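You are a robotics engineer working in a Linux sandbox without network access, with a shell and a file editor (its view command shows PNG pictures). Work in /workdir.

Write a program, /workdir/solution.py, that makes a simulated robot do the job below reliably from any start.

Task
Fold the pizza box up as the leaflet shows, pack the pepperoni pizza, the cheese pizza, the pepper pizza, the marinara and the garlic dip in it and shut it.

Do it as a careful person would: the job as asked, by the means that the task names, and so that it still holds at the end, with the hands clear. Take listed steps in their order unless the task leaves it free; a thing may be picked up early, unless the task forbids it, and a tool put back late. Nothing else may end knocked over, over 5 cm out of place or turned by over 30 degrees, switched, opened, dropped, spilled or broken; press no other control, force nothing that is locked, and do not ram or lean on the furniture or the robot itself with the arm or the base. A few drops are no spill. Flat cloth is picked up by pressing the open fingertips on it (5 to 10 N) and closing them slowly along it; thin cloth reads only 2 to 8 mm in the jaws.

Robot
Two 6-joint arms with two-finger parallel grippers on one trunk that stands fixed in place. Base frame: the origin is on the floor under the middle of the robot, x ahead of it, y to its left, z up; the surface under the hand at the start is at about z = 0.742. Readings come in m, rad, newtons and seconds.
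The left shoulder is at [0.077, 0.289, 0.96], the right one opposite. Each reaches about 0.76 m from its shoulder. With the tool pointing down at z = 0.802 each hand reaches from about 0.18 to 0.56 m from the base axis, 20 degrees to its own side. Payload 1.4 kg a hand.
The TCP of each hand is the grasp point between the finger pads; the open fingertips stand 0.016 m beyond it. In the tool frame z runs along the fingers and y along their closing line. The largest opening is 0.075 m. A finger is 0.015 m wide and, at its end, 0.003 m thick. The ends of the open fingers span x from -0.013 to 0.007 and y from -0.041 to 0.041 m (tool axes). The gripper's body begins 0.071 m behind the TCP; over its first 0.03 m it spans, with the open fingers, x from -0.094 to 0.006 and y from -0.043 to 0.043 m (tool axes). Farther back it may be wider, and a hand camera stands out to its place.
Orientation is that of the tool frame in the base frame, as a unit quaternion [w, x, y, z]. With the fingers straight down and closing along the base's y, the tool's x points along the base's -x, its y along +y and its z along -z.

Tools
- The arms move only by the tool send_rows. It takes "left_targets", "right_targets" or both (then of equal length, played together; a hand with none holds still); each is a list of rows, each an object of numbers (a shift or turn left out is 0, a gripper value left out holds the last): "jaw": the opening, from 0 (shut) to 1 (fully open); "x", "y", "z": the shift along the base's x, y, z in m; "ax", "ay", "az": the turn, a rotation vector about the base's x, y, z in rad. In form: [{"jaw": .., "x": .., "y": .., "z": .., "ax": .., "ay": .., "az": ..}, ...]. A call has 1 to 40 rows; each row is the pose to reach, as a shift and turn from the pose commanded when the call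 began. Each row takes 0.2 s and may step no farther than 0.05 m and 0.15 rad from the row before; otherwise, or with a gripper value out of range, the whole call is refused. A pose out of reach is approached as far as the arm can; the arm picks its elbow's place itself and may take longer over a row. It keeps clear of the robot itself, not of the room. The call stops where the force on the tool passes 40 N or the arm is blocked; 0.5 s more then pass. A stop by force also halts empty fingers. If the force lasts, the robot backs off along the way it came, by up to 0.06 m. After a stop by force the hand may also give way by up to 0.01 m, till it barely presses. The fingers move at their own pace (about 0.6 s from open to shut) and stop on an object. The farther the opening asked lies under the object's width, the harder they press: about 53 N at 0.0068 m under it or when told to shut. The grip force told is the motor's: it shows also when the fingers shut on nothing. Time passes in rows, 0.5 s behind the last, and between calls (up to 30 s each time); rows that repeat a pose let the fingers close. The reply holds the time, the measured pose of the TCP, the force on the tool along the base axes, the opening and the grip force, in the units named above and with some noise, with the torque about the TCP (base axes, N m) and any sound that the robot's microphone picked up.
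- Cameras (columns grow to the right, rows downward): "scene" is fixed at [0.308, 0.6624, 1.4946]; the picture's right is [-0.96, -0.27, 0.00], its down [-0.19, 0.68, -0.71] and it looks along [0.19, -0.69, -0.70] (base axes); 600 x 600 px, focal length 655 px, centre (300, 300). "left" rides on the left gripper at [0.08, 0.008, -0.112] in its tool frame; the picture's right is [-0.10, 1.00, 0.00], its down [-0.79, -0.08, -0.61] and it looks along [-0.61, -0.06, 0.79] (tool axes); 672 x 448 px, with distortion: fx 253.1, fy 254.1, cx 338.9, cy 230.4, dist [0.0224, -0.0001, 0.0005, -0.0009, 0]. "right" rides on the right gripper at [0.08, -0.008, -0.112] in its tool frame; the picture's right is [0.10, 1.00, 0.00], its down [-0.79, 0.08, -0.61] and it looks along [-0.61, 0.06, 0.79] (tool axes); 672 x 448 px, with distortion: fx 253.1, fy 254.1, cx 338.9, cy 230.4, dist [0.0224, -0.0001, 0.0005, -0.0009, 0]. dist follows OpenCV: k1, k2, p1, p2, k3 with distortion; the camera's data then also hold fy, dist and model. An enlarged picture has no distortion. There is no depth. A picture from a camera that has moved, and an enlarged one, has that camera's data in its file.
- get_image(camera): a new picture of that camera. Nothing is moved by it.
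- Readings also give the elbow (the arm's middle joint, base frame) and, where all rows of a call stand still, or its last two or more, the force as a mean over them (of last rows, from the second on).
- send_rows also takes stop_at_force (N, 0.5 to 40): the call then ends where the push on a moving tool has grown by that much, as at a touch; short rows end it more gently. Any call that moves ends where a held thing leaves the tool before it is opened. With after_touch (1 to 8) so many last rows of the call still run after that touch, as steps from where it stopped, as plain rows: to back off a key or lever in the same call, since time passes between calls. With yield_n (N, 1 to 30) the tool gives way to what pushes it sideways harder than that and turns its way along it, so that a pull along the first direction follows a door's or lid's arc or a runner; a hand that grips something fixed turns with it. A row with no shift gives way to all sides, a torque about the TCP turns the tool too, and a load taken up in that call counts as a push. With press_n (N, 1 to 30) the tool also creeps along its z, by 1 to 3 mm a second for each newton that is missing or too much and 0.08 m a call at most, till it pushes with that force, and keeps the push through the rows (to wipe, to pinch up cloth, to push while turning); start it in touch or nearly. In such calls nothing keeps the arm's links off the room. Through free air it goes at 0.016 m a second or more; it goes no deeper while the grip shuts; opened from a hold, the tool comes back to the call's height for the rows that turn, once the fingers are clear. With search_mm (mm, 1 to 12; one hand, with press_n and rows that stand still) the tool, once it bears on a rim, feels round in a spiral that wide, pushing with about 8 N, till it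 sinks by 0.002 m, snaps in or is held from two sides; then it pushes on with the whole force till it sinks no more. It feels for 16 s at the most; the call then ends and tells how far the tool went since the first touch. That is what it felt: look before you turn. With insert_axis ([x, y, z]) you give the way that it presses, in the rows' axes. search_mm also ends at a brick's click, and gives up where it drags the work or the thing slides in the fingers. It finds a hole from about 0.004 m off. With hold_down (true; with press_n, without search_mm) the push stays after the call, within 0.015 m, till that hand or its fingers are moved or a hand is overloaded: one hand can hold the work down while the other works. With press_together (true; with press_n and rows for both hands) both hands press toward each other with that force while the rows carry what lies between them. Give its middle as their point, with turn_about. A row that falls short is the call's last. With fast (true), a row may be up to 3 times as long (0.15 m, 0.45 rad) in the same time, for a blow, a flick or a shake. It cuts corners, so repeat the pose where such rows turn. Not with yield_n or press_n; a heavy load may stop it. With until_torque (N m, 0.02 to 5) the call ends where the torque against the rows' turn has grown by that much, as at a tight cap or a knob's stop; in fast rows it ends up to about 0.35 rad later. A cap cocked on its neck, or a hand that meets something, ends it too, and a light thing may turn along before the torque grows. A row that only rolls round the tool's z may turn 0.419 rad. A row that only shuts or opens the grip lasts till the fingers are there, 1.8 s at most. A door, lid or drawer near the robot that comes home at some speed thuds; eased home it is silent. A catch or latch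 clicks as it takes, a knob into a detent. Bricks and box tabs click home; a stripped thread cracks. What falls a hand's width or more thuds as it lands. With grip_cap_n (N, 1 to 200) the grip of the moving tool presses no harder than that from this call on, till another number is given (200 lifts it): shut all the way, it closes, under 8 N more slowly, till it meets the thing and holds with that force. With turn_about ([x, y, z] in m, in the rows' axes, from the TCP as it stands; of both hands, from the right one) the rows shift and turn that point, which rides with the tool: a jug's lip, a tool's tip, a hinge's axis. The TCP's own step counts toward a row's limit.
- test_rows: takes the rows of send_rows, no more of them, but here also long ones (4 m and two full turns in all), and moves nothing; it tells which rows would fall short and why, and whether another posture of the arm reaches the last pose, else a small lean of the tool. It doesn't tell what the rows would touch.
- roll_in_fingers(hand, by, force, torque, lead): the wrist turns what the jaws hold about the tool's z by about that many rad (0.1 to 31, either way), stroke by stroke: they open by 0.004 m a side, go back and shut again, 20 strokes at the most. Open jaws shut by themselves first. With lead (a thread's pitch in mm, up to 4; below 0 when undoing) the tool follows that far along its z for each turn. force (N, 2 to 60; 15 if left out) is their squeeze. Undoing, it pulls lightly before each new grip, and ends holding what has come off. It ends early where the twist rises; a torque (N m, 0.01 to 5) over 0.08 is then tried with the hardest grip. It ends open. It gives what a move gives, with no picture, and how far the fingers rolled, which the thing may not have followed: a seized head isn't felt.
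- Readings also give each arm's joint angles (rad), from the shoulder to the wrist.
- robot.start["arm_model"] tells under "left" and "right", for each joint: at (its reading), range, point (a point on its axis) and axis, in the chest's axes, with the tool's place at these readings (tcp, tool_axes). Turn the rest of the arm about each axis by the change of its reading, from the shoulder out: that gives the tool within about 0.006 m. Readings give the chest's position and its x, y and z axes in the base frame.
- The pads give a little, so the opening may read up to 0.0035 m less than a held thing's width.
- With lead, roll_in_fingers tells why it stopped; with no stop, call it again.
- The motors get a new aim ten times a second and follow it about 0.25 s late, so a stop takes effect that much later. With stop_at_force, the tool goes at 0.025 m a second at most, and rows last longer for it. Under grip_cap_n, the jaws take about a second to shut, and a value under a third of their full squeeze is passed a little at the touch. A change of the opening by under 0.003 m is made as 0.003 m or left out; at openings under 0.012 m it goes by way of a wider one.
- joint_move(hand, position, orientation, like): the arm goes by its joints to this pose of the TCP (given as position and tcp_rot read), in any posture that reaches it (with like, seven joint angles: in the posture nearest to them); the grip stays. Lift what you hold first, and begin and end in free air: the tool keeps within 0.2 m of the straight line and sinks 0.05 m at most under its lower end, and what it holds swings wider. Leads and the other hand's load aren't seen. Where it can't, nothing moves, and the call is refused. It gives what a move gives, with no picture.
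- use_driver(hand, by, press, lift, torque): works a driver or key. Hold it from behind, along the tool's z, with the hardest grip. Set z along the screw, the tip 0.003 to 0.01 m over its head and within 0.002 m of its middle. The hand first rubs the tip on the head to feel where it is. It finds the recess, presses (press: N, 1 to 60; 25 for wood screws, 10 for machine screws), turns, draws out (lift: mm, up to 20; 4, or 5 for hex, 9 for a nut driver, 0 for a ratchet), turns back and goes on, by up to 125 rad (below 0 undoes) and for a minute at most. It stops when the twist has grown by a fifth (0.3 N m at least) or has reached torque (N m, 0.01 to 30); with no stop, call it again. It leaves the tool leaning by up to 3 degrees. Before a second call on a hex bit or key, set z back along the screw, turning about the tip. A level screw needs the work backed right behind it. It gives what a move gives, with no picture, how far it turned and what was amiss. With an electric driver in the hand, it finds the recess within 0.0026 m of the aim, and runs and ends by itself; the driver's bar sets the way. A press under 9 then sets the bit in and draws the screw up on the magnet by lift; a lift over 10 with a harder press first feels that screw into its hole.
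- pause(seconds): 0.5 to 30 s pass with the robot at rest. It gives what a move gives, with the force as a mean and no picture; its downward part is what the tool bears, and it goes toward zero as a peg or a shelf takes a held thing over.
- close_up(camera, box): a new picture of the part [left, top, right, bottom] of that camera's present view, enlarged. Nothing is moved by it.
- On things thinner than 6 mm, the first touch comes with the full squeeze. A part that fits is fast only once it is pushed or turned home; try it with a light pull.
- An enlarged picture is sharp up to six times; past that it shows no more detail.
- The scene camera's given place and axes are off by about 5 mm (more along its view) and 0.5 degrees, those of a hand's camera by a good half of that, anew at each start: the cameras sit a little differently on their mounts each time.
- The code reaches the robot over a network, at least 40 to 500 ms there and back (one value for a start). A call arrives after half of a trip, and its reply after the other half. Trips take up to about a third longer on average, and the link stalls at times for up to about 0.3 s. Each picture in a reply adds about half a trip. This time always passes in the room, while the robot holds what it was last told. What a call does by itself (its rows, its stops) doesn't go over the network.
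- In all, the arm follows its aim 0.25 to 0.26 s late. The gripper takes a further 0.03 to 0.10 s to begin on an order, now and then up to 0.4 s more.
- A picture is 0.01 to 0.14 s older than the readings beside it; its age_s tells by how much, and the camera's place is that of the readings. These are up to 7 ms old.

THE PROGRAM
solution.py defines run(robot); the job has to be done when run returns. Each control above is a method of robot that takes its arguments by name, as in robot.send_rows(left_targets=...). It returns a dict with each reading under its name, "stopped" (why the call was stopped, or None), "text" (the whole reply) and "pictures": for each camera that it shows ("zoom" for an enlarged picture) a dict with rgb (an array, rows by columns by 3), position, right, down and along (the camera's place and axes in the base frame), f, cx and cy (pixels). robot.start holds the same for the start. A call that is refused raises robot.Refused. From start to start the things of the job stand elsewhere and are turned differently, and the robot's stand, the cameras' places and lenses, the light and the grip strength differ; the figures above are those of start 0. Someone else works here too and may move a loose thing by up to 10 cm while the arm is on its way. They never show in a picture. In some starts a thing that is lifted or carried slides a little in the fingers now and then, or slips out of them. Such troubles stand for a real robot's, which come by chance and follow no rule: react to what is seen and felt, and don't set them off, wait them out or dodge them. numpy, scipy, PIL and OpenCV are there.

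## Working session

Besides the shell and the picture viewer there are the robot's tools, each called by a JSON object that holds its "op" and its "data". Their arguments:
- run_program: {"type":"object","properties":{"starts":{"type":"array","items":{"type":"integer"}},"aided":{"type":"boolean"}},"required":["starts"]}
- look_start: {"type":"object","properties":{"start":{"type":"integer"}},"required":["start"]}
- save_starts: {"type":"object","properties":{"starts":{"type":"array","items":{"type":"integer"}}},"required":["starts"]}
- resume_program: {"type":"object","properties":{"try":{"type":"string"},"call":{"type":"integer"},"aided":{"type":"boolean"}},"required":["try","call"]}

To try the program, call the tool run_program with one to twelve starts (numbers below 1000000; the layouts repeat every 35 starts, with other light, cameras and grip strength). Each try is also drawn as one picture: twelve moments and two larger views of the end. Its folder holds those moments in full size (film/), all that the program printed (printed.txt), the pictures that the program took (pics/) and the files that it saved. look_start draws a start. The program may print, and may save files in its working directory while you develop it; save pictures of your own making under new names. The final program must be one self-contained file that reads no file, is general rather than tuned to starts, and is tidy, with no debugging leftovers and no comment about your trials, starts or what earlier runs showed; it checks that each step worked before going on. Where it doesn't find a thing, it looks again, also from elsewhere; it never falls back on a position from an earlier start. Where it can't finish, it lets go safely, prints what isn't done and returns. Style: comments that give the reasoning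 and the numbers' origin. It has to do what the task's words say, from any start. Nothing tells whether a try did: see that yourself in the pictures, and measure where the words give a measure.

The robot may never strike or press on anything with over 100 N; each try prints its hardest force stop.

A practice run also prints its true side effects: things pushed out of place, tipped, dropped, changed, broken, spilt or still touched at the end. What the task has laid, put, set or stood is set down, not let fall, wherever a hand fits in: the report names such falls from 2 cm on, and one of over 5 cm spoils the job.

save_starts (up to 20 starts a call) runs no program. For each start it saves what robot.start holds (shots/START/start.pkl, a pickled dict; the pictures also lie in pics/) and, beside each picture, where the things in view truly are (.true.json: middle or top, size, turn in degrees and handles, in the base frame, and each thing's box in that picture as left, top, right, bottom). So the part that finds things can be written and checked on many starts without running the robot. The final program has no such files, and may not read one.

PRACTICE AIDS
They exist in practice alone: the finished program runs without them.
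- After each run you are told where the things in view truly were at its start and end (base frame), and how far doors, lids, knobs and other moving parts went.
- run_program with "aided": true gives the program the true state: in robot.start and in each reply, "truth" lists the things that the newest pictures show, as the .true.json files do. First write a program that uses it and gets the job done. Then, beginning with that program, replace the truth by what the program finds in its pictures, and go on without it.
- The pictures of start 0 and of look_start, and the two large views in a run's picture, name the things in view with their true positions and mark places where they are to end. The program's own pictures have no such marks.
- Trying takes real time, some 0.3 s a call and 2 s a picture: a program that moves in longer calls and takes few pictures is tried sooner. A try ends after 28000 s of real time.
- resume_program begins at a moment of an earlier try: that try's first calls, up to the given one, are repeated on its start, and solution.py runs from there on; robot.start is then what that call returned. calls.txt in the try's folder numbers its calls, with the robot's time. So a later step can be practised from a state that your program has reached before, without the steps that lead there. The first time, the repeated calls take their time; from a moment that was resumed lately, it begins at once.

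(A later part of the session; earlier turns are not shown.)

```bash
cd /workdir && cat src/01_geom.py src/02_box.py src/03_arm.py src/04_solids.py
```

```text
from collections import namedtuple

import cv2
import numpy as np
from scipy.ndimage import map_coordinates
from scipy.spatial import ConvexHull, cKDTree
from scipy.spatial.transform import Rotation

# Lengths are in millimetres and angles in degrees throughout, except for joint angles and
# rotation vectors (rad). Poses are 4 x 4 matrices. Only the calls to the robot use metres.

HANDS = ("left", "right")


def turn(vector):
    return Rotation.from_rotvec(vector).as_matrix()


def rotvec(matrix):
    return Rotation.from_matrix(matrix).as_rotvec()


def rx(degrees):
    return turn([np.radians(degrees), 0, 0])


def ry(degrees):
    return turn([0, np.radians(degrees), 0])


def rz(degrees):
    return turn([0, 0, np.radians(degrees)])


def sin(degrees):
    return np.sin(np.radians(degrees))


def cos(degrees):
    return np.cos(np.radians(degrees))


def unit(vector):
    vector = np.asarray(vector, float)
    return vector / np.maximum(np.linalg.norm(vector, axis=-1, keepdims=True), 1e-9)


def pose(position=(0, 0, 0), rotation=np.eye(3)):
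    matrix = np.eye(4)
    matrix[:3, :3], matrix[:3, 3] = rotation, position
    return matrix


def inverse(matrix):
    return pose(-matrix[:3, 3] @ matrix[:3, :3], matrix[:3, :3].T)


def apply(matrix, points):
    return np.asarray(points, float) @ matrix[:3, :3].T + matrix[:3, 3]


def about(point, vector):
    """The turn by a rotation vector about an axis through a point."""
    rotation = turn(vector)
    return pose(point - rotation @ point, rotation)


def between(first, last, share):
    swing = rotvec(last[:3, :3] @ first[:3, :3].T)
    return pose(first[:3, 3] + share * (last[:3, 3] - first[:3, 3]), turn(share * swing) @ first[:3, :3])


def read_pose(reading, hand):
    w, x, y, z = reading[hand + "_tcp_rot"]
    return pose(1000 * np.array(reading[hand + "_position"]), Rotation.from_quat([x, y, z, w]).as_matrix())


# ---------------------------------------------------------------------------------------------
# The box. Its frame lies in the middle of the base, half way through the card, with x toward
# the lid and y to the left. The outlines are those of the flat blank, measured from above.
# ---------------------------------------------------------------------------------------------

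CARD = 3.0
HALF_X, HALF_Y = 76.5, 91.5    # the creases round the base
WALL = 49.5                    # from a wall's crease to its upper edge
EAR_X = 73.5                   # the ears' creases


def mirrored(half):
    return half + [(x, -y) for x, y in reversed(half)]


def blank_panels():
    """name: (parent, a point of the crease, the crease's axis, convex outline)."""
    panels = {
        "base": (None, (0, 0), (0, 0), mirrored([(76.5, 91.5), (-76.5, 91.5)])),
        "front": ("base", (-76.5, 0), (0, 1), mirrored([(-76.5, 93.2), (-125.8, 93.2)])),
        "top": ("front", (-125.8, 0), (0, 1), mirrored([(-125.8, 89), (-132.5, 89)])),
        "inner": ("top", (-132.5, 0), (0, 1), mirrored([(-132.5, 89), (-179.3, 86)])),
        "back": ("base", (76.5, 0), (0, -1), mirrored([(126, 92), (76.5, 92)])),
        "lid": ("back", (126, 0), (0, -1), mirrored([(270, 88), (126, 88)])),
        "lip": ("lid", (270, 0), (0, -1), mirrored([(313, 70.5), (270, 83.3)])),
    }
    for side, s in (("left", 1), ("right", -1)):
        ear = [(73.5, 95.3), (132, 95.3), (132, 129.2), (112, 139.2), (73.5, 139.2)]
        flap = [(134, 88), (136, 96.5), (141, 104), (149.5, 111.7), (163, 120.6), (179, 128.7),
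                (248.5, 128.7), (265.5, 88)]
        panels[side] = ("base", (0, s * 91.5), (s, 0),
                        [(75, s * 91.5), (75, s * 141.2), (-75, s * 141.2), (-75, s * 91.5)])
        panels[side + " back ear"] = (side, (73.5, 0), (0, -1), [(x, s * y) for x, y in ear])
        panels[side + " front ear"] = (side, (-73.5, 0), (0, 1), [(-x, s * y) for x, y in ear])
        panels[side + " flap"] = ("lid", (0, s * 86.7), (s, 0), [(x, s * y) for x, y in flap])
    return panels


PANELS = blank_panels()
CREASES = [name for name in PANELS if name != "base"]


def panel_poses(angles):
    """For each panel, the motion that takes it from the flat blank to the folded box."""
    poses = {"base": np.eye(4)}
    for name in CREASES:
        parent, point, axis, _ = PANELS[name]
        poses[name] = poses[parent] @ about(np.r_[point, 0.0], np.radians(angles[name]) * np.r_[axis, 0.0])
    return poses


def sides_of(outline):
    """Start, end and outward normal of each side of a convex outline."""
    start = np.array(outline, float)
    end = np.roll(start, -1, 0)
    normal = unit((end - start)[:, ::-1] * [1, -1])
    normal *= np.sign(np.sum(normal * (start - start.mean(0)), 1))[:, None]
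    return start, end, normal


PANEL_SIDES = {name: sides_of(panel[3]) for name, panel in PANELS.items()}


def outside(name, points):
    """How far points of the blank's plane lie outside a panel (below 0 inside it)."""
    start, _, normal = PANEL_SIDES[name]
    return (points[..., :2] @ normal.T - np.sum(start * normal, 1)).max(-1)


def cut_edges(spacing=4.0):
    """Points along the blank's cut edges: their panel, place and outward normal."""
    found = []
    for name in PANELS:
        sides = list(zip(*PANEL_SIDES[name]))
        for s in (1, -1):
            if name == "base":
                start, end, normal = sides_of([(-72, s * 32), (-67.3, s * 32), (-67.3, s * 69), (-72, s * 69)])
                sides += zip(start, end, -normal)
        for start, end, normal in sides:
            count = max(1, int(np.linalg.norm(end - start) / spacing))
            for share in (np.arange(count) + 0.5) / count:
                point = start + share * (end - start)
                if any(outside(other, point + 0.5 * normal) < 0 for other in PANELS if other != name):
                    continue
                if name == "inner" and normal[0] < -0.9 and 33 < abs(point[1]) < 68:
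                    point = point + 3 * normal    # the two tabs
                found.append((list(PANELS).index(name), np.r_[point, 0], np.r_[normal, 0]))
    return [np.array(column) for column in zip(*found)]


EDGE_PANEL, EDGE_POINT, EDGE_NORMAL = cut_edges()


def carries(crease, panel):
    return panel is not None and (panel == crease or carries(crease, PANELS[panel][0]))


CARRIES = np.array([[carries(crease, panel) for panel in PANELS] for crease in PANELS])


# ---------------------------------------------------------------------------------------------
# The arms: a turning base, three parallel hinges, and two wrist joints whose axes meet.
# ---------------------------------------------------------------------------------------------

TIP = np.array([1.0, 0.0, 16.0])    # the middle of the fingertips' ends, in the tool frame


class Chain:
    """One arm's kinematics, from the robot's own description."""

    def __init__(self, start, hand):
        model = start["arm_model"][hand]
        real = [i for i, axis in enumerate(model["axis"]) if any(axis)]
        chest = pose(1000 * np.array(start["chest position"]), np.array(start["chest axes"]).T)
        self.rest = np.array(model["at"])[real]
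        self.limits = np.array(model["range"])[real]
        self.points = apply(chest, 1000 * np.array(model["point"])[real])
        self.axes = unit(np.array(model["axis"])[real] @ chest[:3, :3].T)
        self.tool = chest @ pose(1000 * np.array(model["tcp"]), np.array(model["tool_axes"]).T)
        self.tool[:3, :3] = turn(rotvec(self.tool[:3, :3]))

    def forward(self, joints):
        """The tool's pose, and a point and the direction of each joint's axis."""
        moved, points, axes = np.eye(4), [], []
        for point, axis, rotation in zip(self.points, self.axes, turn(self.axes * (joints - self.rest)[:, None])):
            points.append(apply(moved, point))
            axes.append(moved[:3, :3] @ axis)
            moved = moved @ pose(point - rotation @ point, rotation)
        return moved @ self.tool, np.array(points), np.array(axes)

    def solve(self, target, joints):
        """Joint angles for a tool pose, near the given ones, and by how much they miss it."""
        lever = 200.0    # weighs a turn against a shift
        for _ in range(40):
            tool, points, axes = self.forward(joints)
            error = np.r_[target[:3, 3] - tool[:3, 3], lever * rotvec(target[:3, :3] @ tool[:3, :3].T)]
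            if np.linalg.norm(error) < 0.02:
                break
            slope = np.c_[np.cross(axes, tool[:3, 3] - points), lever * axes]
            step = np.linalg.solve(slope @ slope.T + 10 * np.eye(6), slope @ error)
            joints = np.clip(joints + step / max(1, np.abs(step).max() / 0.4), *self.limits.T)
        return joints, np.linalg.norm(error)


# ---------------------------------------------------------------------------------------------
# Convex solids, to tell which of the box's edges a camera can see.
# ---------------------------------------------------------------------------------------------

def solid(corners):
    """The planes (n, d) of the corners' hull: n . x + d < 0 inside."""
    return np.unique(ConvexHull(corners).equations.round(5), axis=0)


def lofted(*layers):
    """Corners in the tool frame, from layers (height over the fingertips, x from, to, y from, to)."""
    return np.array([(x, y, TIP[2] - h) for h, x0, x1, y0, y1 in layers for x in (x0, x1) for y in (y0, y1)])


# The gripper as measured in pictures from the side. A finger is a triangular plate: its edge on
# the camera's side is straight, the other slants at 45 degrees.
FINGER_PARTS = [lofted((0, -4.5, 6.5, 0, 2.2), (28, -32, 7, 0, 6.8)),
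                lofted((28, -32, 7, 0, 6.8), (55, -62, 7, 1, 18.5)),
                lofted((55, -62, 7, 1, 18.5), (66, -94, 7, 2, 23.5), (83, -94, 7, 2, 23.5))]
HAND_PARTS = [lofted((77, -94, 7, -43, 43), (105, -94, 7, -43, 43)),
              lofted((105, -72, -16, -28, 28), (210, -72, -16, -28, 28)),
              lofted((133, -16, 75, -12, 12), (143, -16, 75, -12, 12)),
              lofted((123, 72, 100, -20, 20), (153, 72, 100, -20, 20))]
FINGER_SOLIDS = {s: [solid(part * [1, s, 1]) for part in FINGER_PARTS] for s in (1, -1)}
HAND_SOLIDS = [solid(part) for part in HAND_PARTS]
PANEL_SOLIDS = [solid([(x, y, z) for x, y in panel[3] for z in (-CARD / 2, CARD / 2)]) for panel in PANELS.values()]


def block(low, high):
    return np.c_[np.r_[np.eye(3), -np.eye(3)], np.r_[-np.asarray(high, float), low]]


def hand_solids(tool, gap, with_camera=True):
    """(pose, planes) of a gripper's parts."""
    parts = [(tool @ pose((0, s * gap / 2, 0)), planes) for s in (1, -1) for planes in FINGER_SOLIDS[s]]
    return parts + [(tool, planes) for planes in HAND_SOLIDS[:4 if with_camera else 2]]


def link_solids(points, axes):
    """(pose, planes) of square beams round an arm's links and its wrist motor."""
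    wrist = points[5] + axes[5] * ((points[4] - points[5]) @ axes[5])
    parts = []
    for first, last, across in ((points[1], points[2], axes[1]), (points[2], points[3], axes[1]),
                                (points[3], wrist, axes[1]), (wrist, wrist + 60 * unit(points[4] - wrist), axes[1])):
        along = unit(last - first)
        frame = pose(first, np.c_[along, across, np.cross(along, across)])
        parts.append((frame, block((-40, -42, -42), (np.linalg.norm(last - first) + 40, 42, 42))))
    return parts


def hides(frame, planes, eye, points, margin):
    """Which of the lines from the eye to the points pass through a solid grown by a margin."""
    normals = planes[:, :3] @ frame[:3, :3].T
    gap = (eye - frame[:3, 3]) @ normals.T + planes[:, 3] - margin
    rate = (points - eye) @ normals.T
    crossing = -gap / np.where(np.abs(rate) < 1e-9, 1e-9, rate)
    enter = np.where(rate <= -1e-9, crossing, 0).max(1, initial=0)
    leave = np.where(rate > -1e-9, crossing, 1).min(1, initial=1)
    return enter < leave
```

```bash
cd /workdir && cat src/05_view.py src/06_belief.py
```

```text
# ---------------------------------------------------------------------------------------------
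# Pictures.
# ---------------------------------------------------------------------------------------------

class View:
    """A picture with its lens, its stated pose and its edges."""

    NORMAL_WEIGHT = 20.0    # a radian between two edges counts as so many pixels

    def __init__(self, camera, picture):
        self.camera = camera
        self.rgb = np.asarray(picture["rgb"])
        self.size = np.array(self.rgb.shape[1::-1])
        self.focal = np.array([picture["f"], picture.get("fy", picture["f"])])
        self.centre = np.array([picture["cx"], picture["cy"]]) - 0.5
        self.distortion = picture.get("dist", [0] * 5)
        axes = np.c_[picture["right"], picture["down"], picture["along"]]
        self.stated = pose(1000 * np.array(picture["position"]), turn(rotvec(axes)))
        self.find_edges()

    def project(self, points):
        """Pixels of points in the camera's frame."""
        flat = points[..., :2] / np.maximum(points[..., 2:], 1)
        radius2 = np.minimum(np.sum(flat ** 2, -1, keepdims=True), 4)
        k1, k2, p1, p2, _ = self.distortion
        skew = np.array([p2, p1])
        bent = flat * (1 + k1 * radius2 + k2 * radius2 ** 2 + 2 * (flat @ skew)[..., None]) + radius2 * skew
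        return bent * self.focal + self.centre

    def within(self, pixels, margin=3):
        return np.all((pixels > margin) & (pixels < self.size - 1 - margin), -1)

    def find_edges(self):
        """Edges with normals that point off the card.

        The darkest colour channel, less the excess of green, is high on white card and low on
        the table, on the card's brown cut faces and on anything coloured.
        """
        image = cv2.GaussianBlur(self.rgb.astype(np.float32), (0, 0), 0.8)
        green = np.maximum(image[..., 1] - (image[..., 0] + image[..., 2]) / 2, 0)
        white = np.log(np.maximum(image.min(2) - green, 0) + 60)
        gx, gy = cv2.Sobel(white, -1, 1, 0) / 8, cv2.Sobel(white, -1, 0, 1) / 8
        rows, columns = np.nonzero(cv2.Canny(np.int16(gx * 1e4), np.int16(gy * 1e4), 120, 240, L2gradient=True))
        normals = -unit(np.c_[gx[rows, columns], gy[rows, columns]])
        pixels = np.c_[columns, rows].astype(float)
        before, peak, after = (map_coordinates(np.hypot(gx, gy), (pixels + k * normals).T[::-1], order=1,
                                               mode="nearest") for k in (-1, 0, 1))
        offset = 0.5 * (before - after) / np.minimum(before - 2 * peak + after, -1e-6)
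        self.edges = pixels + normals * np.clip(offset, -0.7, 0.7)[:, None]
        self.tree = cKDTree(np.c_[self.edges, self.NORMAL_WEIGHT * normals])

    def nearest(self, pixels, normals, reach):
        """Distance across to the nearest edge of like direction, and whether one is in reach."""
        normals = np.broadcast_to(normals, pixels.shape)
        distance, index = self.tree.query(np.concatenate([pixels, self.NORMAL_WEIGHT * normals], -1),
                                          distance_upper_bound=reach)
        found = np.isfinite(distance)
        across = np.sum((self.edges[np.where(found, index, 0)] - pixels) * normals, -1)
        return np.where(found, across, 0), found

    def fingertip(self, guess):
        """The top of the dark finger that rises to about this pixel, or None."""
        half, zoom = 22, 4
        patch = cv2.getRectSubPix(self.rgb.max(2), (2 * half + 1, 2 * half + 1), tuple(map(float, guess)))
        patch = cv2.resize(patch, None, fx=zoom, fy=zoom, interpolation=cv2.INTER_CUBIC)
        dark, light = np.percentile(patch[-zoom * 3:], 10), np.percentile(patch[:zoom * half], 40)
        _, labels = cv2.connectedComponents(np.uint8(patch < (dark + light) / 2))
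        rows, columns = np.nonzero(labels == labels[-1, np.argmin(patch[-1])])
        if light < dark + 40 or rows.min() < zoom:
            return None
        top = np.array([columns[rows < rows.min() + 1.5 * zoom].mean() + 0.5, rows.min()])
        return guess + top / zoom - 0.5 - half


# ---------------------------------------------------------------------------------------------
# One Kalman filter for the box's pose, its crease angles, and the errors of arms and cameras.
# The box itself is the calibration target: every picture of it also tells where that hand is.
# ---------------------------------------------------------------------------------------------

def small_motion(values):
    """The pose for a shift (mm) and a rotation vector (degrees)."""
    return pose(values[:3], turn(np.radians(values[3:])))


def twists(frame):
    """(velocity at the origin, spin) for a mm along, and a degree about, each axis of a frame."""
    axes = frame[:3, :3].T
    return np.r_[np.c_[axes, np.zeros((3, 3))], hinge_twists(frame[:3, 3], axes)]


def hinge_twists(points, axes):
    return np.radians(np.c_[np.cross(points, axes), axes])


class Belief:
    # Standard deviations (mm, degrees) before anything has been seen, after the robot's data.
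    # "play" is what the model leaves out; it is drawn anew for each picture.
    ARM_SPREAD = {"joints": [1.2, 1.2, 1.2, 3, 2, 2], "foot": [8, 4, 3, 0.8, 0.8, 0.1],
                  "mount": [3, 3, 3, 0.3, 0.3, 0.3], "play": [0.5, 0.5, 0.5, 0.2, 0.2, 0.2]}
    WRIST_SAG = 0.0075    # degrees that the wrist's hinge gives per mm of the hand's overhang

    def __init__(self, start, chains):
        self.chains, self.reading = chains, start
        spread = {"box": [15, 15, 8, 0.01, 0.01, 3], "scene": [5, 5, 10, 0.5, 0.5, 0.5]}
        spread.update({name: [0.01] for name in CREASES})
        spread.update({(hand, name): values for hand in HANDS for name, values in self.ARM_SPREAD.items()})
        ends = np.cumsum([len(values) for values in spread.values()])
        self.part = {name: np.arange(end - len(values), end) for (name, values), end in zip(spread.items(), ends)}
        self.state = np.zeros(ends[-1])
        self.covariance = np.diag(np.concatenate(list(spread.values())) ** 2.0)

    def __getitem__(self, name):
        values = self.state[self.part[name]]
        return values if len(values) > 1 else values[0]

    def spread(self, name):
        return np.sqrt(self.covariance[self.part[name], self.part[name]]).squeeze()

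    def loosen(self, name, spread):
        self.covariance[self.part[name], self.part[name]] += np.square(spread)

    def assume(self, name, value, spread):
        """Forget what was known about a part of the state."""
        self.state[self.part[name]] = value
        self.covariance[self.part[name]] = self.covariance[:, self.part[name]] = 0
        self.loosen(name, spread)

    def box_may_slide(self, distance):
        self.loosen("box", [distance, distance, 0, 0, 0, distance / 2])

    @property
    def box(self):
        x, y, z, roll, pitch, yaw = self["box"]
        return pose((x, y, z), turn(np.radians([roll, pitch, 0])) @ rz(yaw))

    @property
    def angles(self):
        return {name: self[name] for name in CREASES}

    def joints(self, hand):
        return np.delete(self.reading[hand + "_joint angles"], 2)    # the third of seven is a dummy

    def gap(self, hand):
        return 1000 * self.reading[hand + "_finger_gap"]

    def correction(self, hand, joints):
        """The motion that takes the tool from where it is read to where it truly is."""
        chain = self.chains[hand]
        read, points, axes = chain.forward(joints)
        offsets = self[hand, "joints"]
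        offsets[3] += self.WRIST_SAG * np.cross(apply(read, (-44, 0, -110)) - points[3], (0, 0, -1)) @ axes[3]
        foot = pose(points[0]) @ small_motion(self[hand, "foot"]) @ pose(-points[0])
        return foot @ chain.forward(joints + np.radians(offsets))[0] @ inverse(read)

    def tool(self, hand):
        return self.correction(hand, self.joints(hand)) @ read_pose(self.reading, hand)

    def camera(self, view):
        """The true pose of a view's camera, and its twist for each entry of the state."""
        slopes, hand = np.zeros((len(self.state), 6)), view.camera
        if hand == "scene":
            slopes[self.part["scene"]] = twists(view.stated)
            return view.stated @ small_motion(self["scene"]), slopes
        tool = self.tool(hand) @ small_motion(self[hand, "play"])
        camera = tool @ self.mount(view)
        _, points, axes = self.chains[hand].forward(self.joints(hand))
        for name, rows in (("joints", hinge_twists(points, axes)), ("foot", twists(pose(points[0]))),
                           ("mount", twists(camera)), ("play", twists(tool))):
            slopes[self.part[hand, name]] = rows
        return camera, slopes

    def mount(self, view):
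        return inverse(read_pose(self.reading, view.camera)) @ view.stated @ small_motion(self[view.camera, "mount"])

    def measure(self, slopes, errors, spread):
        gain = self.covariance @ slopes.T @ np.linalg.inv(slopes @ self.covariance @ slopes.T
                                                          + spread ** 2 * np.eye(len(errors)))
        self.state = self.state + gain @ errors
        self.covariance = self.covariance - gain @ slopes @ self.covariance

    def see_fingertips(self, view):
        """Find a hand camera's mount from its own fingertips. Tells whether they were seen."""
        apex = self.gap(view.camera) / 2 + 1.7    # half a fingertip's thickness outside the gap
        tips = apply(inverse(self.mount(view)), [(6, apex, 15.5), (6, -apex, 15.5)])
        expected = view.project(tips)
        seen = [view.fingertip(pixel) for pixel in expected]
        if any(pixel is None for pixel in seen):
            return False
        slopes, errors = np.zeros((4, len(self.state))), (seen - expected).ravel()
        slopes[:, self.part[view.camera, "mount"]] = np.transpose(
            [(view.project(apply(small_motion(-0.1 * step), tips)) - expected).ravel() / 0.1 for step in np.eye(6)])
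        if errors @ np.linalg.solve(slopes @ self.covariance @ slopes.T + 0.25 * np.eye(4), errors) > 20:
            return False
        self.measure(slopes, errors, 0.5)
        return True

    def robot_solids(self, camera):
        solids = []
        for hand in HANDS:
            solids += hand_solids(self.tool(hand), self.gap(hand), with_camera=hand != camera)
            if hand != camera:
                solids += link_solids(*self.chains[hand].forward(self.joints(hand))[1:])
        return solids

    def outline(self, view, chosen=None, solids=()):
        """The cut edges as a view should show them: the visible ones, or else the chosen ones."""
        camera, slopes = self.camera(view)
        eye, to_camera, box = camera[:3, 3], inverse(camera), self.box
        frames = box @ np.array(list(panel_poses(self.angles).values()))
        index = np.arange(len(EDGE_POINT)) if chosen is None else chosen
        frame = frames[EDGE_PANEL[index]]
        points = np.einsum("nij,nj->ni", frame[:, :3, :3], EDGE_POINT[index]) + frame[:, :3, 3]
        outward = np.einsum("nij,nj->ni", frame[:, :3, :3], EDGE_NORMAL[index])
        facing = np.sum(unit(eye - points) * frame[:, :3, 2], 1)
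        face = frame[:, :3, 2] * np.sign(facing)[:, None]
        points = points + face * CARD / 2    # the rim of the face that is turned to the camera
        local = apply(to_camera, points)
        pixels = view.project(local)
        along = view.project(apply(to_camera, points + np.cross(face, outward))) - pixels
        normals = unit(along[:, ::-1] * [-1, 1])
        keep = np.ones(len(index), bool)
        if chosen is None:
            keep = (local[:, 2] > 25) & view.within(pixels)
            lifted = points + 0.3 * face + 0.3 * outward
            for blocker, planes, margin in ([(*pair, 0) for pair in zip(frames, PANEL_SOLIDS)]
                                            + [(*pair, 3) for pair in solids]):
                keep[keep] = ~hides(blocker, planes, eye, lifted[keep], margin)
        return Outline(index[keep], points[keep], local[keep], pixels[keep], normals[keep],
                       np.minimum(np.linalg.norm(along[keep], axis=1), 1), camera, slopes, frames)

    def edge_slopes(self, view, line):
        """Pixels that each edge point moves across its edge, per unit of each entry of the state."""
        gradient = np.transpose([np.sum((view.project(line.local + 0.1 * step) - line.pixels) * line.normals, 1) / 0.1
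                                 for step in np.eye(3)]) @ line.camera[:3, :3].T
        wrench = np.c_[gradient, np.cross(line.points, gradient)]
        slopes = -wrench @ line.slopes.T
        slopes[:, self.part["box"]] = wrench @ twists(pose(self["box"][:3])).T
        for number, (name, (_, point, axis, _)) in enumerate(PANELS.items()):
            if name != "base":
                frame = line.frames[number]
                twist = hinge_twists(apply(frame, [(*point, 0)]), [frame[:3, :3] @ (*axis, 0)])
                slopes[:, self.part[name]] = wrench @ twist.T * CARRIES[number, EDGE_PANEL[line.index]][:, None]
        return slopes

    def support(self, view, line, blur=1.5):
        """For each edge point, from 0 to 1, how well the picture bears it out."""
        across, found = view.nearest(line.pixels, line.normals, 2 * blur + 4)
        return found * np.exp(-0.5 * (across / blur) ** 2)

    def evidence(self, view, line, blur=1.5):
        """Edges that are seen count for a pose, those that are missing count against it."""
        return np.sum(line.weights * (self.support(view, line, blur) - 0.3))

    def sweep_crease(self, view, name, solids):
        """Try a crease at all angles that it may have, and keep the best."""
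        expected, spread = self[name], self.spread(name)
        scores = {}
        for angle in np.arange(max(expected - 2.5 * spread, -15), min(expected + 2.5 * spread, 180), 3):
            self.state[self.part[name]] = angle
            scores[angle] = (self.evidence(view, self.outline(view, solids=solids), 3)
                             - 0.5 * ((angle - expected) / spread) ** 2)
        self.state[self.part[name]] = max(scores, key=scores.get)

    def refine(self, view, prior, stiffness, solids):
        """Draw the state onto the picture's edges, by Gauss-Newton steps that trust ever less."""
        for round_, blur in enumerate((8, 5, 3, 2, 1.5, 1.2, 1.2)):
            line = self.outline(view, None if round_ in (0, 3, 5) else line.index, solids)
            across, found = view.nearest(line.pixels, line.normals, 2.5 * blur + 4)
            # Neighbouring points err together, so each counts as if it were 1.5 px off at least.
            weights = line.weights * found / (1 + (across / blur) ** 2) ** 2 / max(blur, 1.5) ** 2
            slopes = self.edge_slopes(view, line)
            information = stiffness + slopes.T @ (slopes * weights[:, None])
            self.state = self.state + np.linalg.solve(
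                information, slopes.T @ (weights * across) - stiffness @ (self.state - prior))
        change = self.state - prior
        score = self.evidence(view, self.outline(view, solids=solids)) - 0.5 * change @ stiffness @ change
        return score, self.state, information

    def see_box(self, view):
        """Take a picture in. Returns the share of the expected edges that it shows."""
        for hand in HANDS:
            self.assume((hand, "play"), 0, self.ARM_SPREAD["play"])
        prior, stiffness = self.state.copy(), np.linalg.inv(self.covariance)
        solids = self.robot_solids(view.camera)
        line = self.outline(view, solids=solids)
        if line.weights.sum() < 10:
            return 0.0
        # Edges only draw from nearby, so start from the most promising of many random states too.
        draws = np.random.default_rng(0).standard_normal((600, len(prior))) @ np.linalg.cholesky(self.covariance).T
        vague = [name for name in CREASES if self.spread(name) > 5]
        for name in vague:
            draws[:, self.part[name]] = 0
        some = slice(None, None, 1 + len(line.index) // 120)
        shifts = draws @ self.edge_slopes(view, line)[some].T
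        across, found = view.nearest(line.pixels[some] + shifts[..., None] * line.normals[some], line.normals[some], 12)
        promise = (found * np.exp(-0.5 * (across / 5) ** 2)) @ line.weights[some]
        results = []
        for start in [prior, *(prior + draws[np.argsort(-promise)[:3]])]:
            self.state = start.copy()
            results.append(self.refine(view, prior, stiffness, solids))
        if vague:
            self.state = max(results, key=lambda result: result[0])[1].copy()
            for name in vague:
                self.state[self.part[name]] = prior[self.part[name]]
            for name in vague:
                self.sweep_crease(view, name, solids)
            results.append(self.refine(view, prior, stiffness, solids))
        _, self.state, information = max(results, key=lambda result: result[0])
        line = self.outline(view, solids=solids)
        share = line.weights @ self.support(view, line) / max(line.weights.sum(), 10)
        if share < 0.35:
            self.state = prior
        else:
            self.covariance = np.linalg.inv(information)
            self.covariance = (self.covariance + self.covariance.T) / 2
        return share


Outline = namedtuple("Outline", "index points local pixels normals weights camera slopes frames")
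```

```bash
cd /workdir && cat src/07_find.py src/08_motion.py src/dev.py; ls *.py exp* 2>/dev/null
```

```text
# ---------------------------------------------------------------------------------------------
# Finding things on the table, in pictures redrawn as seen from above.
# ---------------------------------------------------------------------------------------------

def from_above(belief, view, xs, ys, height):
    """A view's colours over a level grid (rows along x), and where the robot doesn't hide them."""
    camera, _ = belief.camera(view)
    points = np.stack([*np.meshgrid(xs, ys, indexing="ij"), np.full((len(xs), len(ys)), height)], -1)
    local = apply(inverse(camera), points)
    pixels = view.project(local).astype(np.float32)
    coarse = points[::3, ::3]
    hidden = np.zeros(coarse.shape[:2], np.uint8)
    for frame, planes in belief.robot_solids(view.camera):
        hidden |= hides(frame, planes, camera[:3, 3], coarse.reshape(-1, 3), 3).reshape(hidden.shape)
    hidden = np.repeat(np.repeat(hidden, 3, 0), 3, 1)[:len(xs), :len(ys)]
    colours = cv2.remap(view.rgb, pixels, None, cv2.INTER_LINEAR).astype(np.float32)
    return colours, view.within(pixels) & (local[..., 2] > 25) & (hidden == 0)


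def find_blank(belief, view):
    """Rough x, y and yaw of the flat blank: the best match of its shape with what is white."""
    step = 3.0
    xs, ys = np.arange(-50, 1000, step), np.arange(-600, 400, step)
    colours, seen = from_above(belief, view, xs, ys, belief["box"][2])
    green = colours[..., 1] - (colours[..., 0] + colours[..., 2]) / 2
    table = seen & (green > 0.06 * colours[..., 1]) & (colours[..., 1] >= colours[..., 0])
    level = np.median(colours[table].min(1)) if table.any() else 120
    white = seen & ~table & (colours.min(2) > level) & (colours.min(2) > 0.75 * colours.max(2))
    evidence = np.float32(white) - np.float32(seen & ~white) * np.where(table, 1, 0.3).astype(np.float32)
    origin, best = np.array([90, 90]), (-np.inf,)
    for yaw in range(-30, 31, 2):
        shape = np.zeros((215, 180), np.uint8)
        for _, _, _, outline in PANELS.values():
            corners = np.array(outline) @ rz(yaw)[:2, :2].T / step + origin
            cv2.fillConvexPoly(shape, np.int32(corners[:, ::-1].round()), 1)
        # Card inside the outline and none in a band of 2 cm round it.
        template = 2 * np.float32(shape) - cv2.dilate(shape, np.ones((15, 15)))
        _, score, _, (column, row) = cv2.minMaxLoc(cv2.matchTemplate(evidence, template, cv2.TM_CCORR))
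        best = max(best, (score, xs[row + origin[0]], ys[column + origin[1]], yaw))
    return best[1:]


# ---------------------------------------------------------------------------------------------
# Moving. The joints are springs with friction, so the command has to lead the wanted path by
# the friction's dead band, and a push is made by leading it farther still.
# ---------------------------------------------------------------------------------------------

OPEN = 75.0
DOWN = np.diag([-1.0, 1.0, -1.0])    # fingers down, closing along y, camera toward the robot
DEAD_BAND = np.radians([0.27, 0.6, 0.52, 0.42, 0.42, 0.42])    # lag of each joint in free moves
STIFFNESS = np.array([80.0, 80, 80, 10, 10, 10])               # N m per rad

# One pose on a path: the tool's true pose, the opening, and the fingertips' push (N).
Step = namedtuple("Step", "tool gap push", defaults=[np.zeros(3)])


class Trouble(Exception):
    """A step of the job didn't work."""


class Arm:
    """Turns paths of the true tool into the rows of one hand."""

    def __init__(self, hand, belief):
        self.hand, self.belief, self.chain = hand, belief, belief.chains[hand]
        self.step = Step(belief.tool(hand), belief.gap(hand))
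        self.take_over()

    def take_over(self):
        """Go on from where the arm is."""
        self.command = read_pose(self.belief.reading, self.hand)
        self.joints = self.belief.joints(self.hand)
        self.heading = np.zeros(6)    # from -1 to 1: the way that each joint last went
        self.step = Step(self.belief.tool(self.hand), self.step.gap)

    def solve(self, tool, joints=None):
        joints = self.joints if joints is None else joints
        for _ in range(3):
            before = joints
            joints, miss = self.chain.solve(inverse(self.belief.correction(self.hand, joints)) @ tool, joints)
            if np.abs(joints - before).max() < 0.02:
                break
        return joints, miss

    def aimed(self):
        """The present step, with the tool where the newest calibration puts it."""
        tool = self.belief.correction(self.hand, self.joints) @ self.chain.forward(self.joints)[0]
        return self.step._replace(tool=tool)

    def advance(self, step):
        """The pose to command for the next step."""
        joints, miss = self.solve(step.tool)
        if miss > 2:
            note("out of reach", self.hand, miss, step.tool[:3, 3], joints)
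        self.heading = np.clip(self.heading + (joints - self.joints) / np.radians(0.15), -1, 1)
        self.joints, self.step = joints, step
        tool, points, axes = self.chain.forward(joints)
        torque = np.cross(axes, apply(tool, TIP) - points) @ step.push / 1000
        lead = self.heading * DEAD_BAND + torque / STIFFNESS
        return self.chain.forward(np.clip(joints + lead, *(self.chain.limits + [0.01, -0.01]).T))[0]


def blend(first, last, share):
    return Step(between(first.tool, last.tool, share), first.gap + share * (last.gap - first.gap),
                first.push + share * (np.asarray(last.push) - first.push))


def rows_between(first, last, speed):
    """How many rows of 0.2 s it takes; a radian counts as 200 mm and a newton as 2 mm."""
    way = max(np.linalg.norm(last.tool[:3, 3] - first.tool[:3, 3]), abs(last.gap - first.gap) / 2,
              200 * np.linalg.norm(rotvec(last.tool[:3, :3] @ first.tool[:3, :3].T)),
              2 * np.linalg.norm(np.subtract(last.push, first.push)))
    return max(1, int(np.ceil(way / min(0.2 * speed, 24))))


class Cell:
    """The robot with what it knows of the table."""

    TABLE_GUESS = 742.0    # from the task; the true height is found by the cameras

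    def __init__(self, robot):
        self.robot = robot
        self.belief = Belief(robot.start, {hand: Chain(robot.start, hand) for hand in HANDS})
        self.belief.state[self.belief.part["box"][2]] = self.TABLE_GUESS
        self.arms = {hand: Arm(hand, self.belief) for hand in HANDS}
        self.scene = View("scene", robot.start["pictures"]["scene"])

    def move(self, paths, speed=120, rest=0, **options):
        """Take each hand through its list of steps; the hands reach their n-th steps together."""
        paths = {hand: [self.arms[hand].aimed(), *steps] for hand, steps in paths.items()}
        legs = max(map(len, paths.values())) - 1
        fine = {hand: [] for hand in paths}
        for leg in range(legs):
            ends = {hand: (path[min(leg, len(path) - 1)], path[min(leg + 1, len(path) - 1)])
                    for hand, path in paths.items()}
            count = max(rows_between(*pair, speed) for pair in ends.values())
            for hand, pair in ends.items():
                fine[hand] += [blend(*pair, (row + 1) / count) for row in range(count)]
        fine = {hand: steps + steps[-1:] * rest for hand, steps in fine.items()}
        for first in range(0, max(map(len, fine.values())), 40):
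            self.send({hand: steps[first:first + 40] for hand, steps in fine.items()}, **options)

    def send(self, steps, **options):
        for hand, path in steps.items():
            arm, rows = self.arms[hand], []
            origin = arm.command
            for step in path:
                target = arm.advance(step)
                size = max(np.linalg.norm(target[:3, 3] - arm.command[:3, 3]) / 49,
                           np.linalg.norm(rotvec(target[:3, :3] @ arm.command[:3, :3].T)) / 0.148)
                arm.command = between(arm.command, target, 1 / max(size, 1))
                values = np.r_[(arm.command[:3, 3] - origin[:3, 3]) / 1000,
                               rotvec(arm.command[:3, :3] @ origin[:3, :3].T), np.clip(step.gap / OPEN, 0, 1)]
                rows.append(dict(zip(("x", "y", "z", "ax", "ay", "az", "jaw"), values.tolist())))
            options[hand + "_targets"] = rows
        reply = self.belief.reading = self.robot.send_rows(**options)
        if reply["stopped"] or "out of reach" in reply["text"]:
            note("STOPPED", reply["stopped"], [l for l in reply["text"].split("\n") if "reach" in l])
        if reply["stopped"]:
            for hand in steps:
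                self.arms[hand].take_over()

    def picture(self, camera):
        return View(camera, self.robot.get_image(camera=camera)["pictures"][camera])

    def close_up(self, point, radius):
        """The scene camera's enlarged picture of a ball round a point."""
        scene = self.scene
        local = apply(inverse(scene.stated), point)
        half = min(scene.focal[0] * radius / local[2], scene.size[0] / 2)
        middle = np.clip(scene.project(local), half, scene.size - half)
        box = [int(value) for value in (*(middle - half), *(middle + half))]
        return View("scene", self.robot.close_up(camera="scene", box=box)["pictures"]["zoom"])

    def look(self, *cameras):
        """Update the belief from new pictures. Returns the best share of edges that were found."""
        shares = []
        for camera in cameras:
            if camera == "scene":
                view = self.close_up(apply(self.belief.box, (40, 0, 20)), 260)
            else:
                view = self.picture(camera)
            shares.append(self.belief.see_box(view))
        return max(shares)

    def at(self, point, rotation, gap=0.0, push=(0, 0, 0), finger=0, frame=None):
        """The step that puts the fingertips at a point of the box, turned from straight down.

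        With finger = 1 or -1 it is the inner face of that finger's tip, else their middle.
        """
        frame = self.belief.box if frame is None else frame
        tip = TIP + (0, finger * gap / 2, 0)
        return Step(frame @ pose(point, rotation @ DOWN) @ pose(-tip), gap, frame[:3, :3] @ push)

    def tip(self, hand, finger=0):
        """Where a fingertip is in the box's frame."""
        tip = TIP + (0, finger * self.belief.gap(hand) / 2, 0)
        return apply(inverse(self.belief.box) @ self.belief.tool(hand), tip)


# ======================= development only =======================
import pickle as _pk, os as _os, time as _time
np.set_printoptions(precision=1,suppress=True,linewidth=220)
_log=open('log.txt','w'); _S={'n':0,'calls':0,'truth':{},'cell':None}
def note(*a):
    _log.write(' '.join(f'{x:.2f}' if isinstance(x,(float,np.floating)) else str(x) for x in a)+'\n');_log.flush()
_N={'left side':'left','right side':'right','front wall':'front','wall top':'top','inner wall':'inner','back wall':'back','left lid flap':'left flap','right lid flap':'right flap','front flap':'lip','lid flap':'lip'}
def _sh(n): return {'left':'L','right':'R'}.get(n,''.join(w[0] for w in n.split()) if ' ' in n else n)
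class Spy:
    def __init__(s,r): s._r=r; s.start=r.start; s.Refused=r.Refused; s._t(r.start)
    def _t(s,r):
        _S['truth']={_N.get(n:=x['name'].replace('pizza box ',''),n):x for x in r.get('truth',[])}
    def __getattr__(s,n):
        def f(**k):
            r=getattr(s._r,n)(**k);_S['calls']+=1;s._t(r)
            for l in r['text'].split('\n'):
                if any(w in l for w in('sound','click','heard','thud','left the','slip')): note('  TEXT',l)
            return r
        return f
def truth(full=False):
    T=_S['truth'];b=T.get('pizza box')
    now={_sh(k):f"{v['now']:.0f}".replace('-0','0') for k,v in sorted(T.items()) if 'now' in v}
    if b: now['box']='(%.0f %.0f %.0f y%.0f t%.0f)'%(*np.array(b['centre'])*1000,b['yaw']+90,b['tilt'])
    old=_S.setdefault('told',{});out=' '.join(f'{k}={v}' for k,v in now.items() if old.get(k,'0')!=v or(full and v!='0'));old.update(now)
    return 'T '+out if out else ''
def est(b): return f"E {b['box'][[0,1,2,5]]} "+' '.join(f'{_sh(k)}={b[k]:.0f}' for k in sorted(CREASES) if abs(b[k])>.7)
def show(cell,h,t='',finger=0):
    b=cell.belief;a=cell.arms[h];want=apply(inverse(b.box)@a.step.tool,TIP+(0,finger*a.step.gap/2,0));r=b.reading
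    note(f"#{_S['calls']} {t} {h[0]} tip",cell.tip(h,finger),'err',cell.tip(h,finger)-want,'F',np.array(r[h+'_ft_force']),f"gap {b.gap(h):.1f}/{r[h+'_finger_force']:.0f}",truth())
_see=Belief.see_box
def _see_box(self,view):
    t=_time.process_time();pre=(self.state.copy(),self.covariance.copy(),self.reading);q=_see(self,view);n=f"{_S['calls']:03}_{view.camera}"
    note(f"  look {n} q={q:.2f}",est(self),truth(True))
    im=view.rgb[...,::-1].copy();l=self.outline(view,solids=self.robot_solids(view.camera))
    for p,s in zip(l.pixels,self.support(view,l)): cv2.circle(im,(int(p[0]*8),int(p[1]*8)),7,(255,0,0) if s>.5 else (0,0,255),-1,cv2.LINE_AA,3)
    cv2.imwrite(f'fit_{n}.jpg',im)
    return q
Belief.see_box=_see_box
def snap(cell,p=(0,0,20),r=130,cam='scene'):
    v=cell.close_up(apply(cell.belief.box,p),r) if cam=='scene' else cell.picture(cam)
    cv2.imwrite(f"snap_{_S['calls']:03}.jpg",v.rgb[...,::-1]);note('  snap',_S['calls'],truth())
def mark(cell,name):
    cell.belief.reading=cell.robot.pause(seconds=.5)
    d={k:v for k,v in cell.__dict__.items() if k not in('robot','belief','arms','scene')}
    _pk.dump((_S['start'],cell.belief.state,cell.belief.covariance,{h:(a.command,a.joints,a.heading,tuple(a.step)) for h,a in cell.arms.items()},d,_S['calls']),open(f'mark_{name}.pkl','wb'))
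    note('MARK',name,'call',_S['calls'],'t',cell.belief.reading['time'])
def begin(robot,saved=None):
    robot=Spy(robot);_S['start']=now=robot.start
    if saved is None: return Cell(robot)
    robot.start,x,P,arms,d,_S['calls']=_pk.load(open(saved,'rb'));_S['start']=robot.start
    cell=Cell(robot);cell.__dict__.update(d);b=cell.belief;b.state,b.covariance,b.reading=x,P,now
    for h,a in cell.arms.items(): a.command,a.joints,a.heading,s=arms[h];a.step=Step(*s)
    return cell
def zoomtip(cell,h,box=(270,140,410,233)):
    im=cell.robot.close_up(camera=h,box=list(box))['pictures']['zoom']['rgb'];cv2.imwrite(f"snap_{_S['calls']:03}.jpg",np.asarray(im)[...,::-1])
_send=Cell.send;_rec=open('rec.pkl','wb')
def _send2(self,steps,**o):
    r=_send(self,steps,**o);b=self.belief
    _pk.dump((_S['calls'],{h:(a.command,a.joints,a.heading,tuple(a.step)) for h,a in self.arms.items()},{k:v for k,v in b.reading.items() if k!='pictures'},b.state),_rec);_rec.flush();return r
Cell.send=_send2
exp.py
exp.py
lib0.py
solution.py
```

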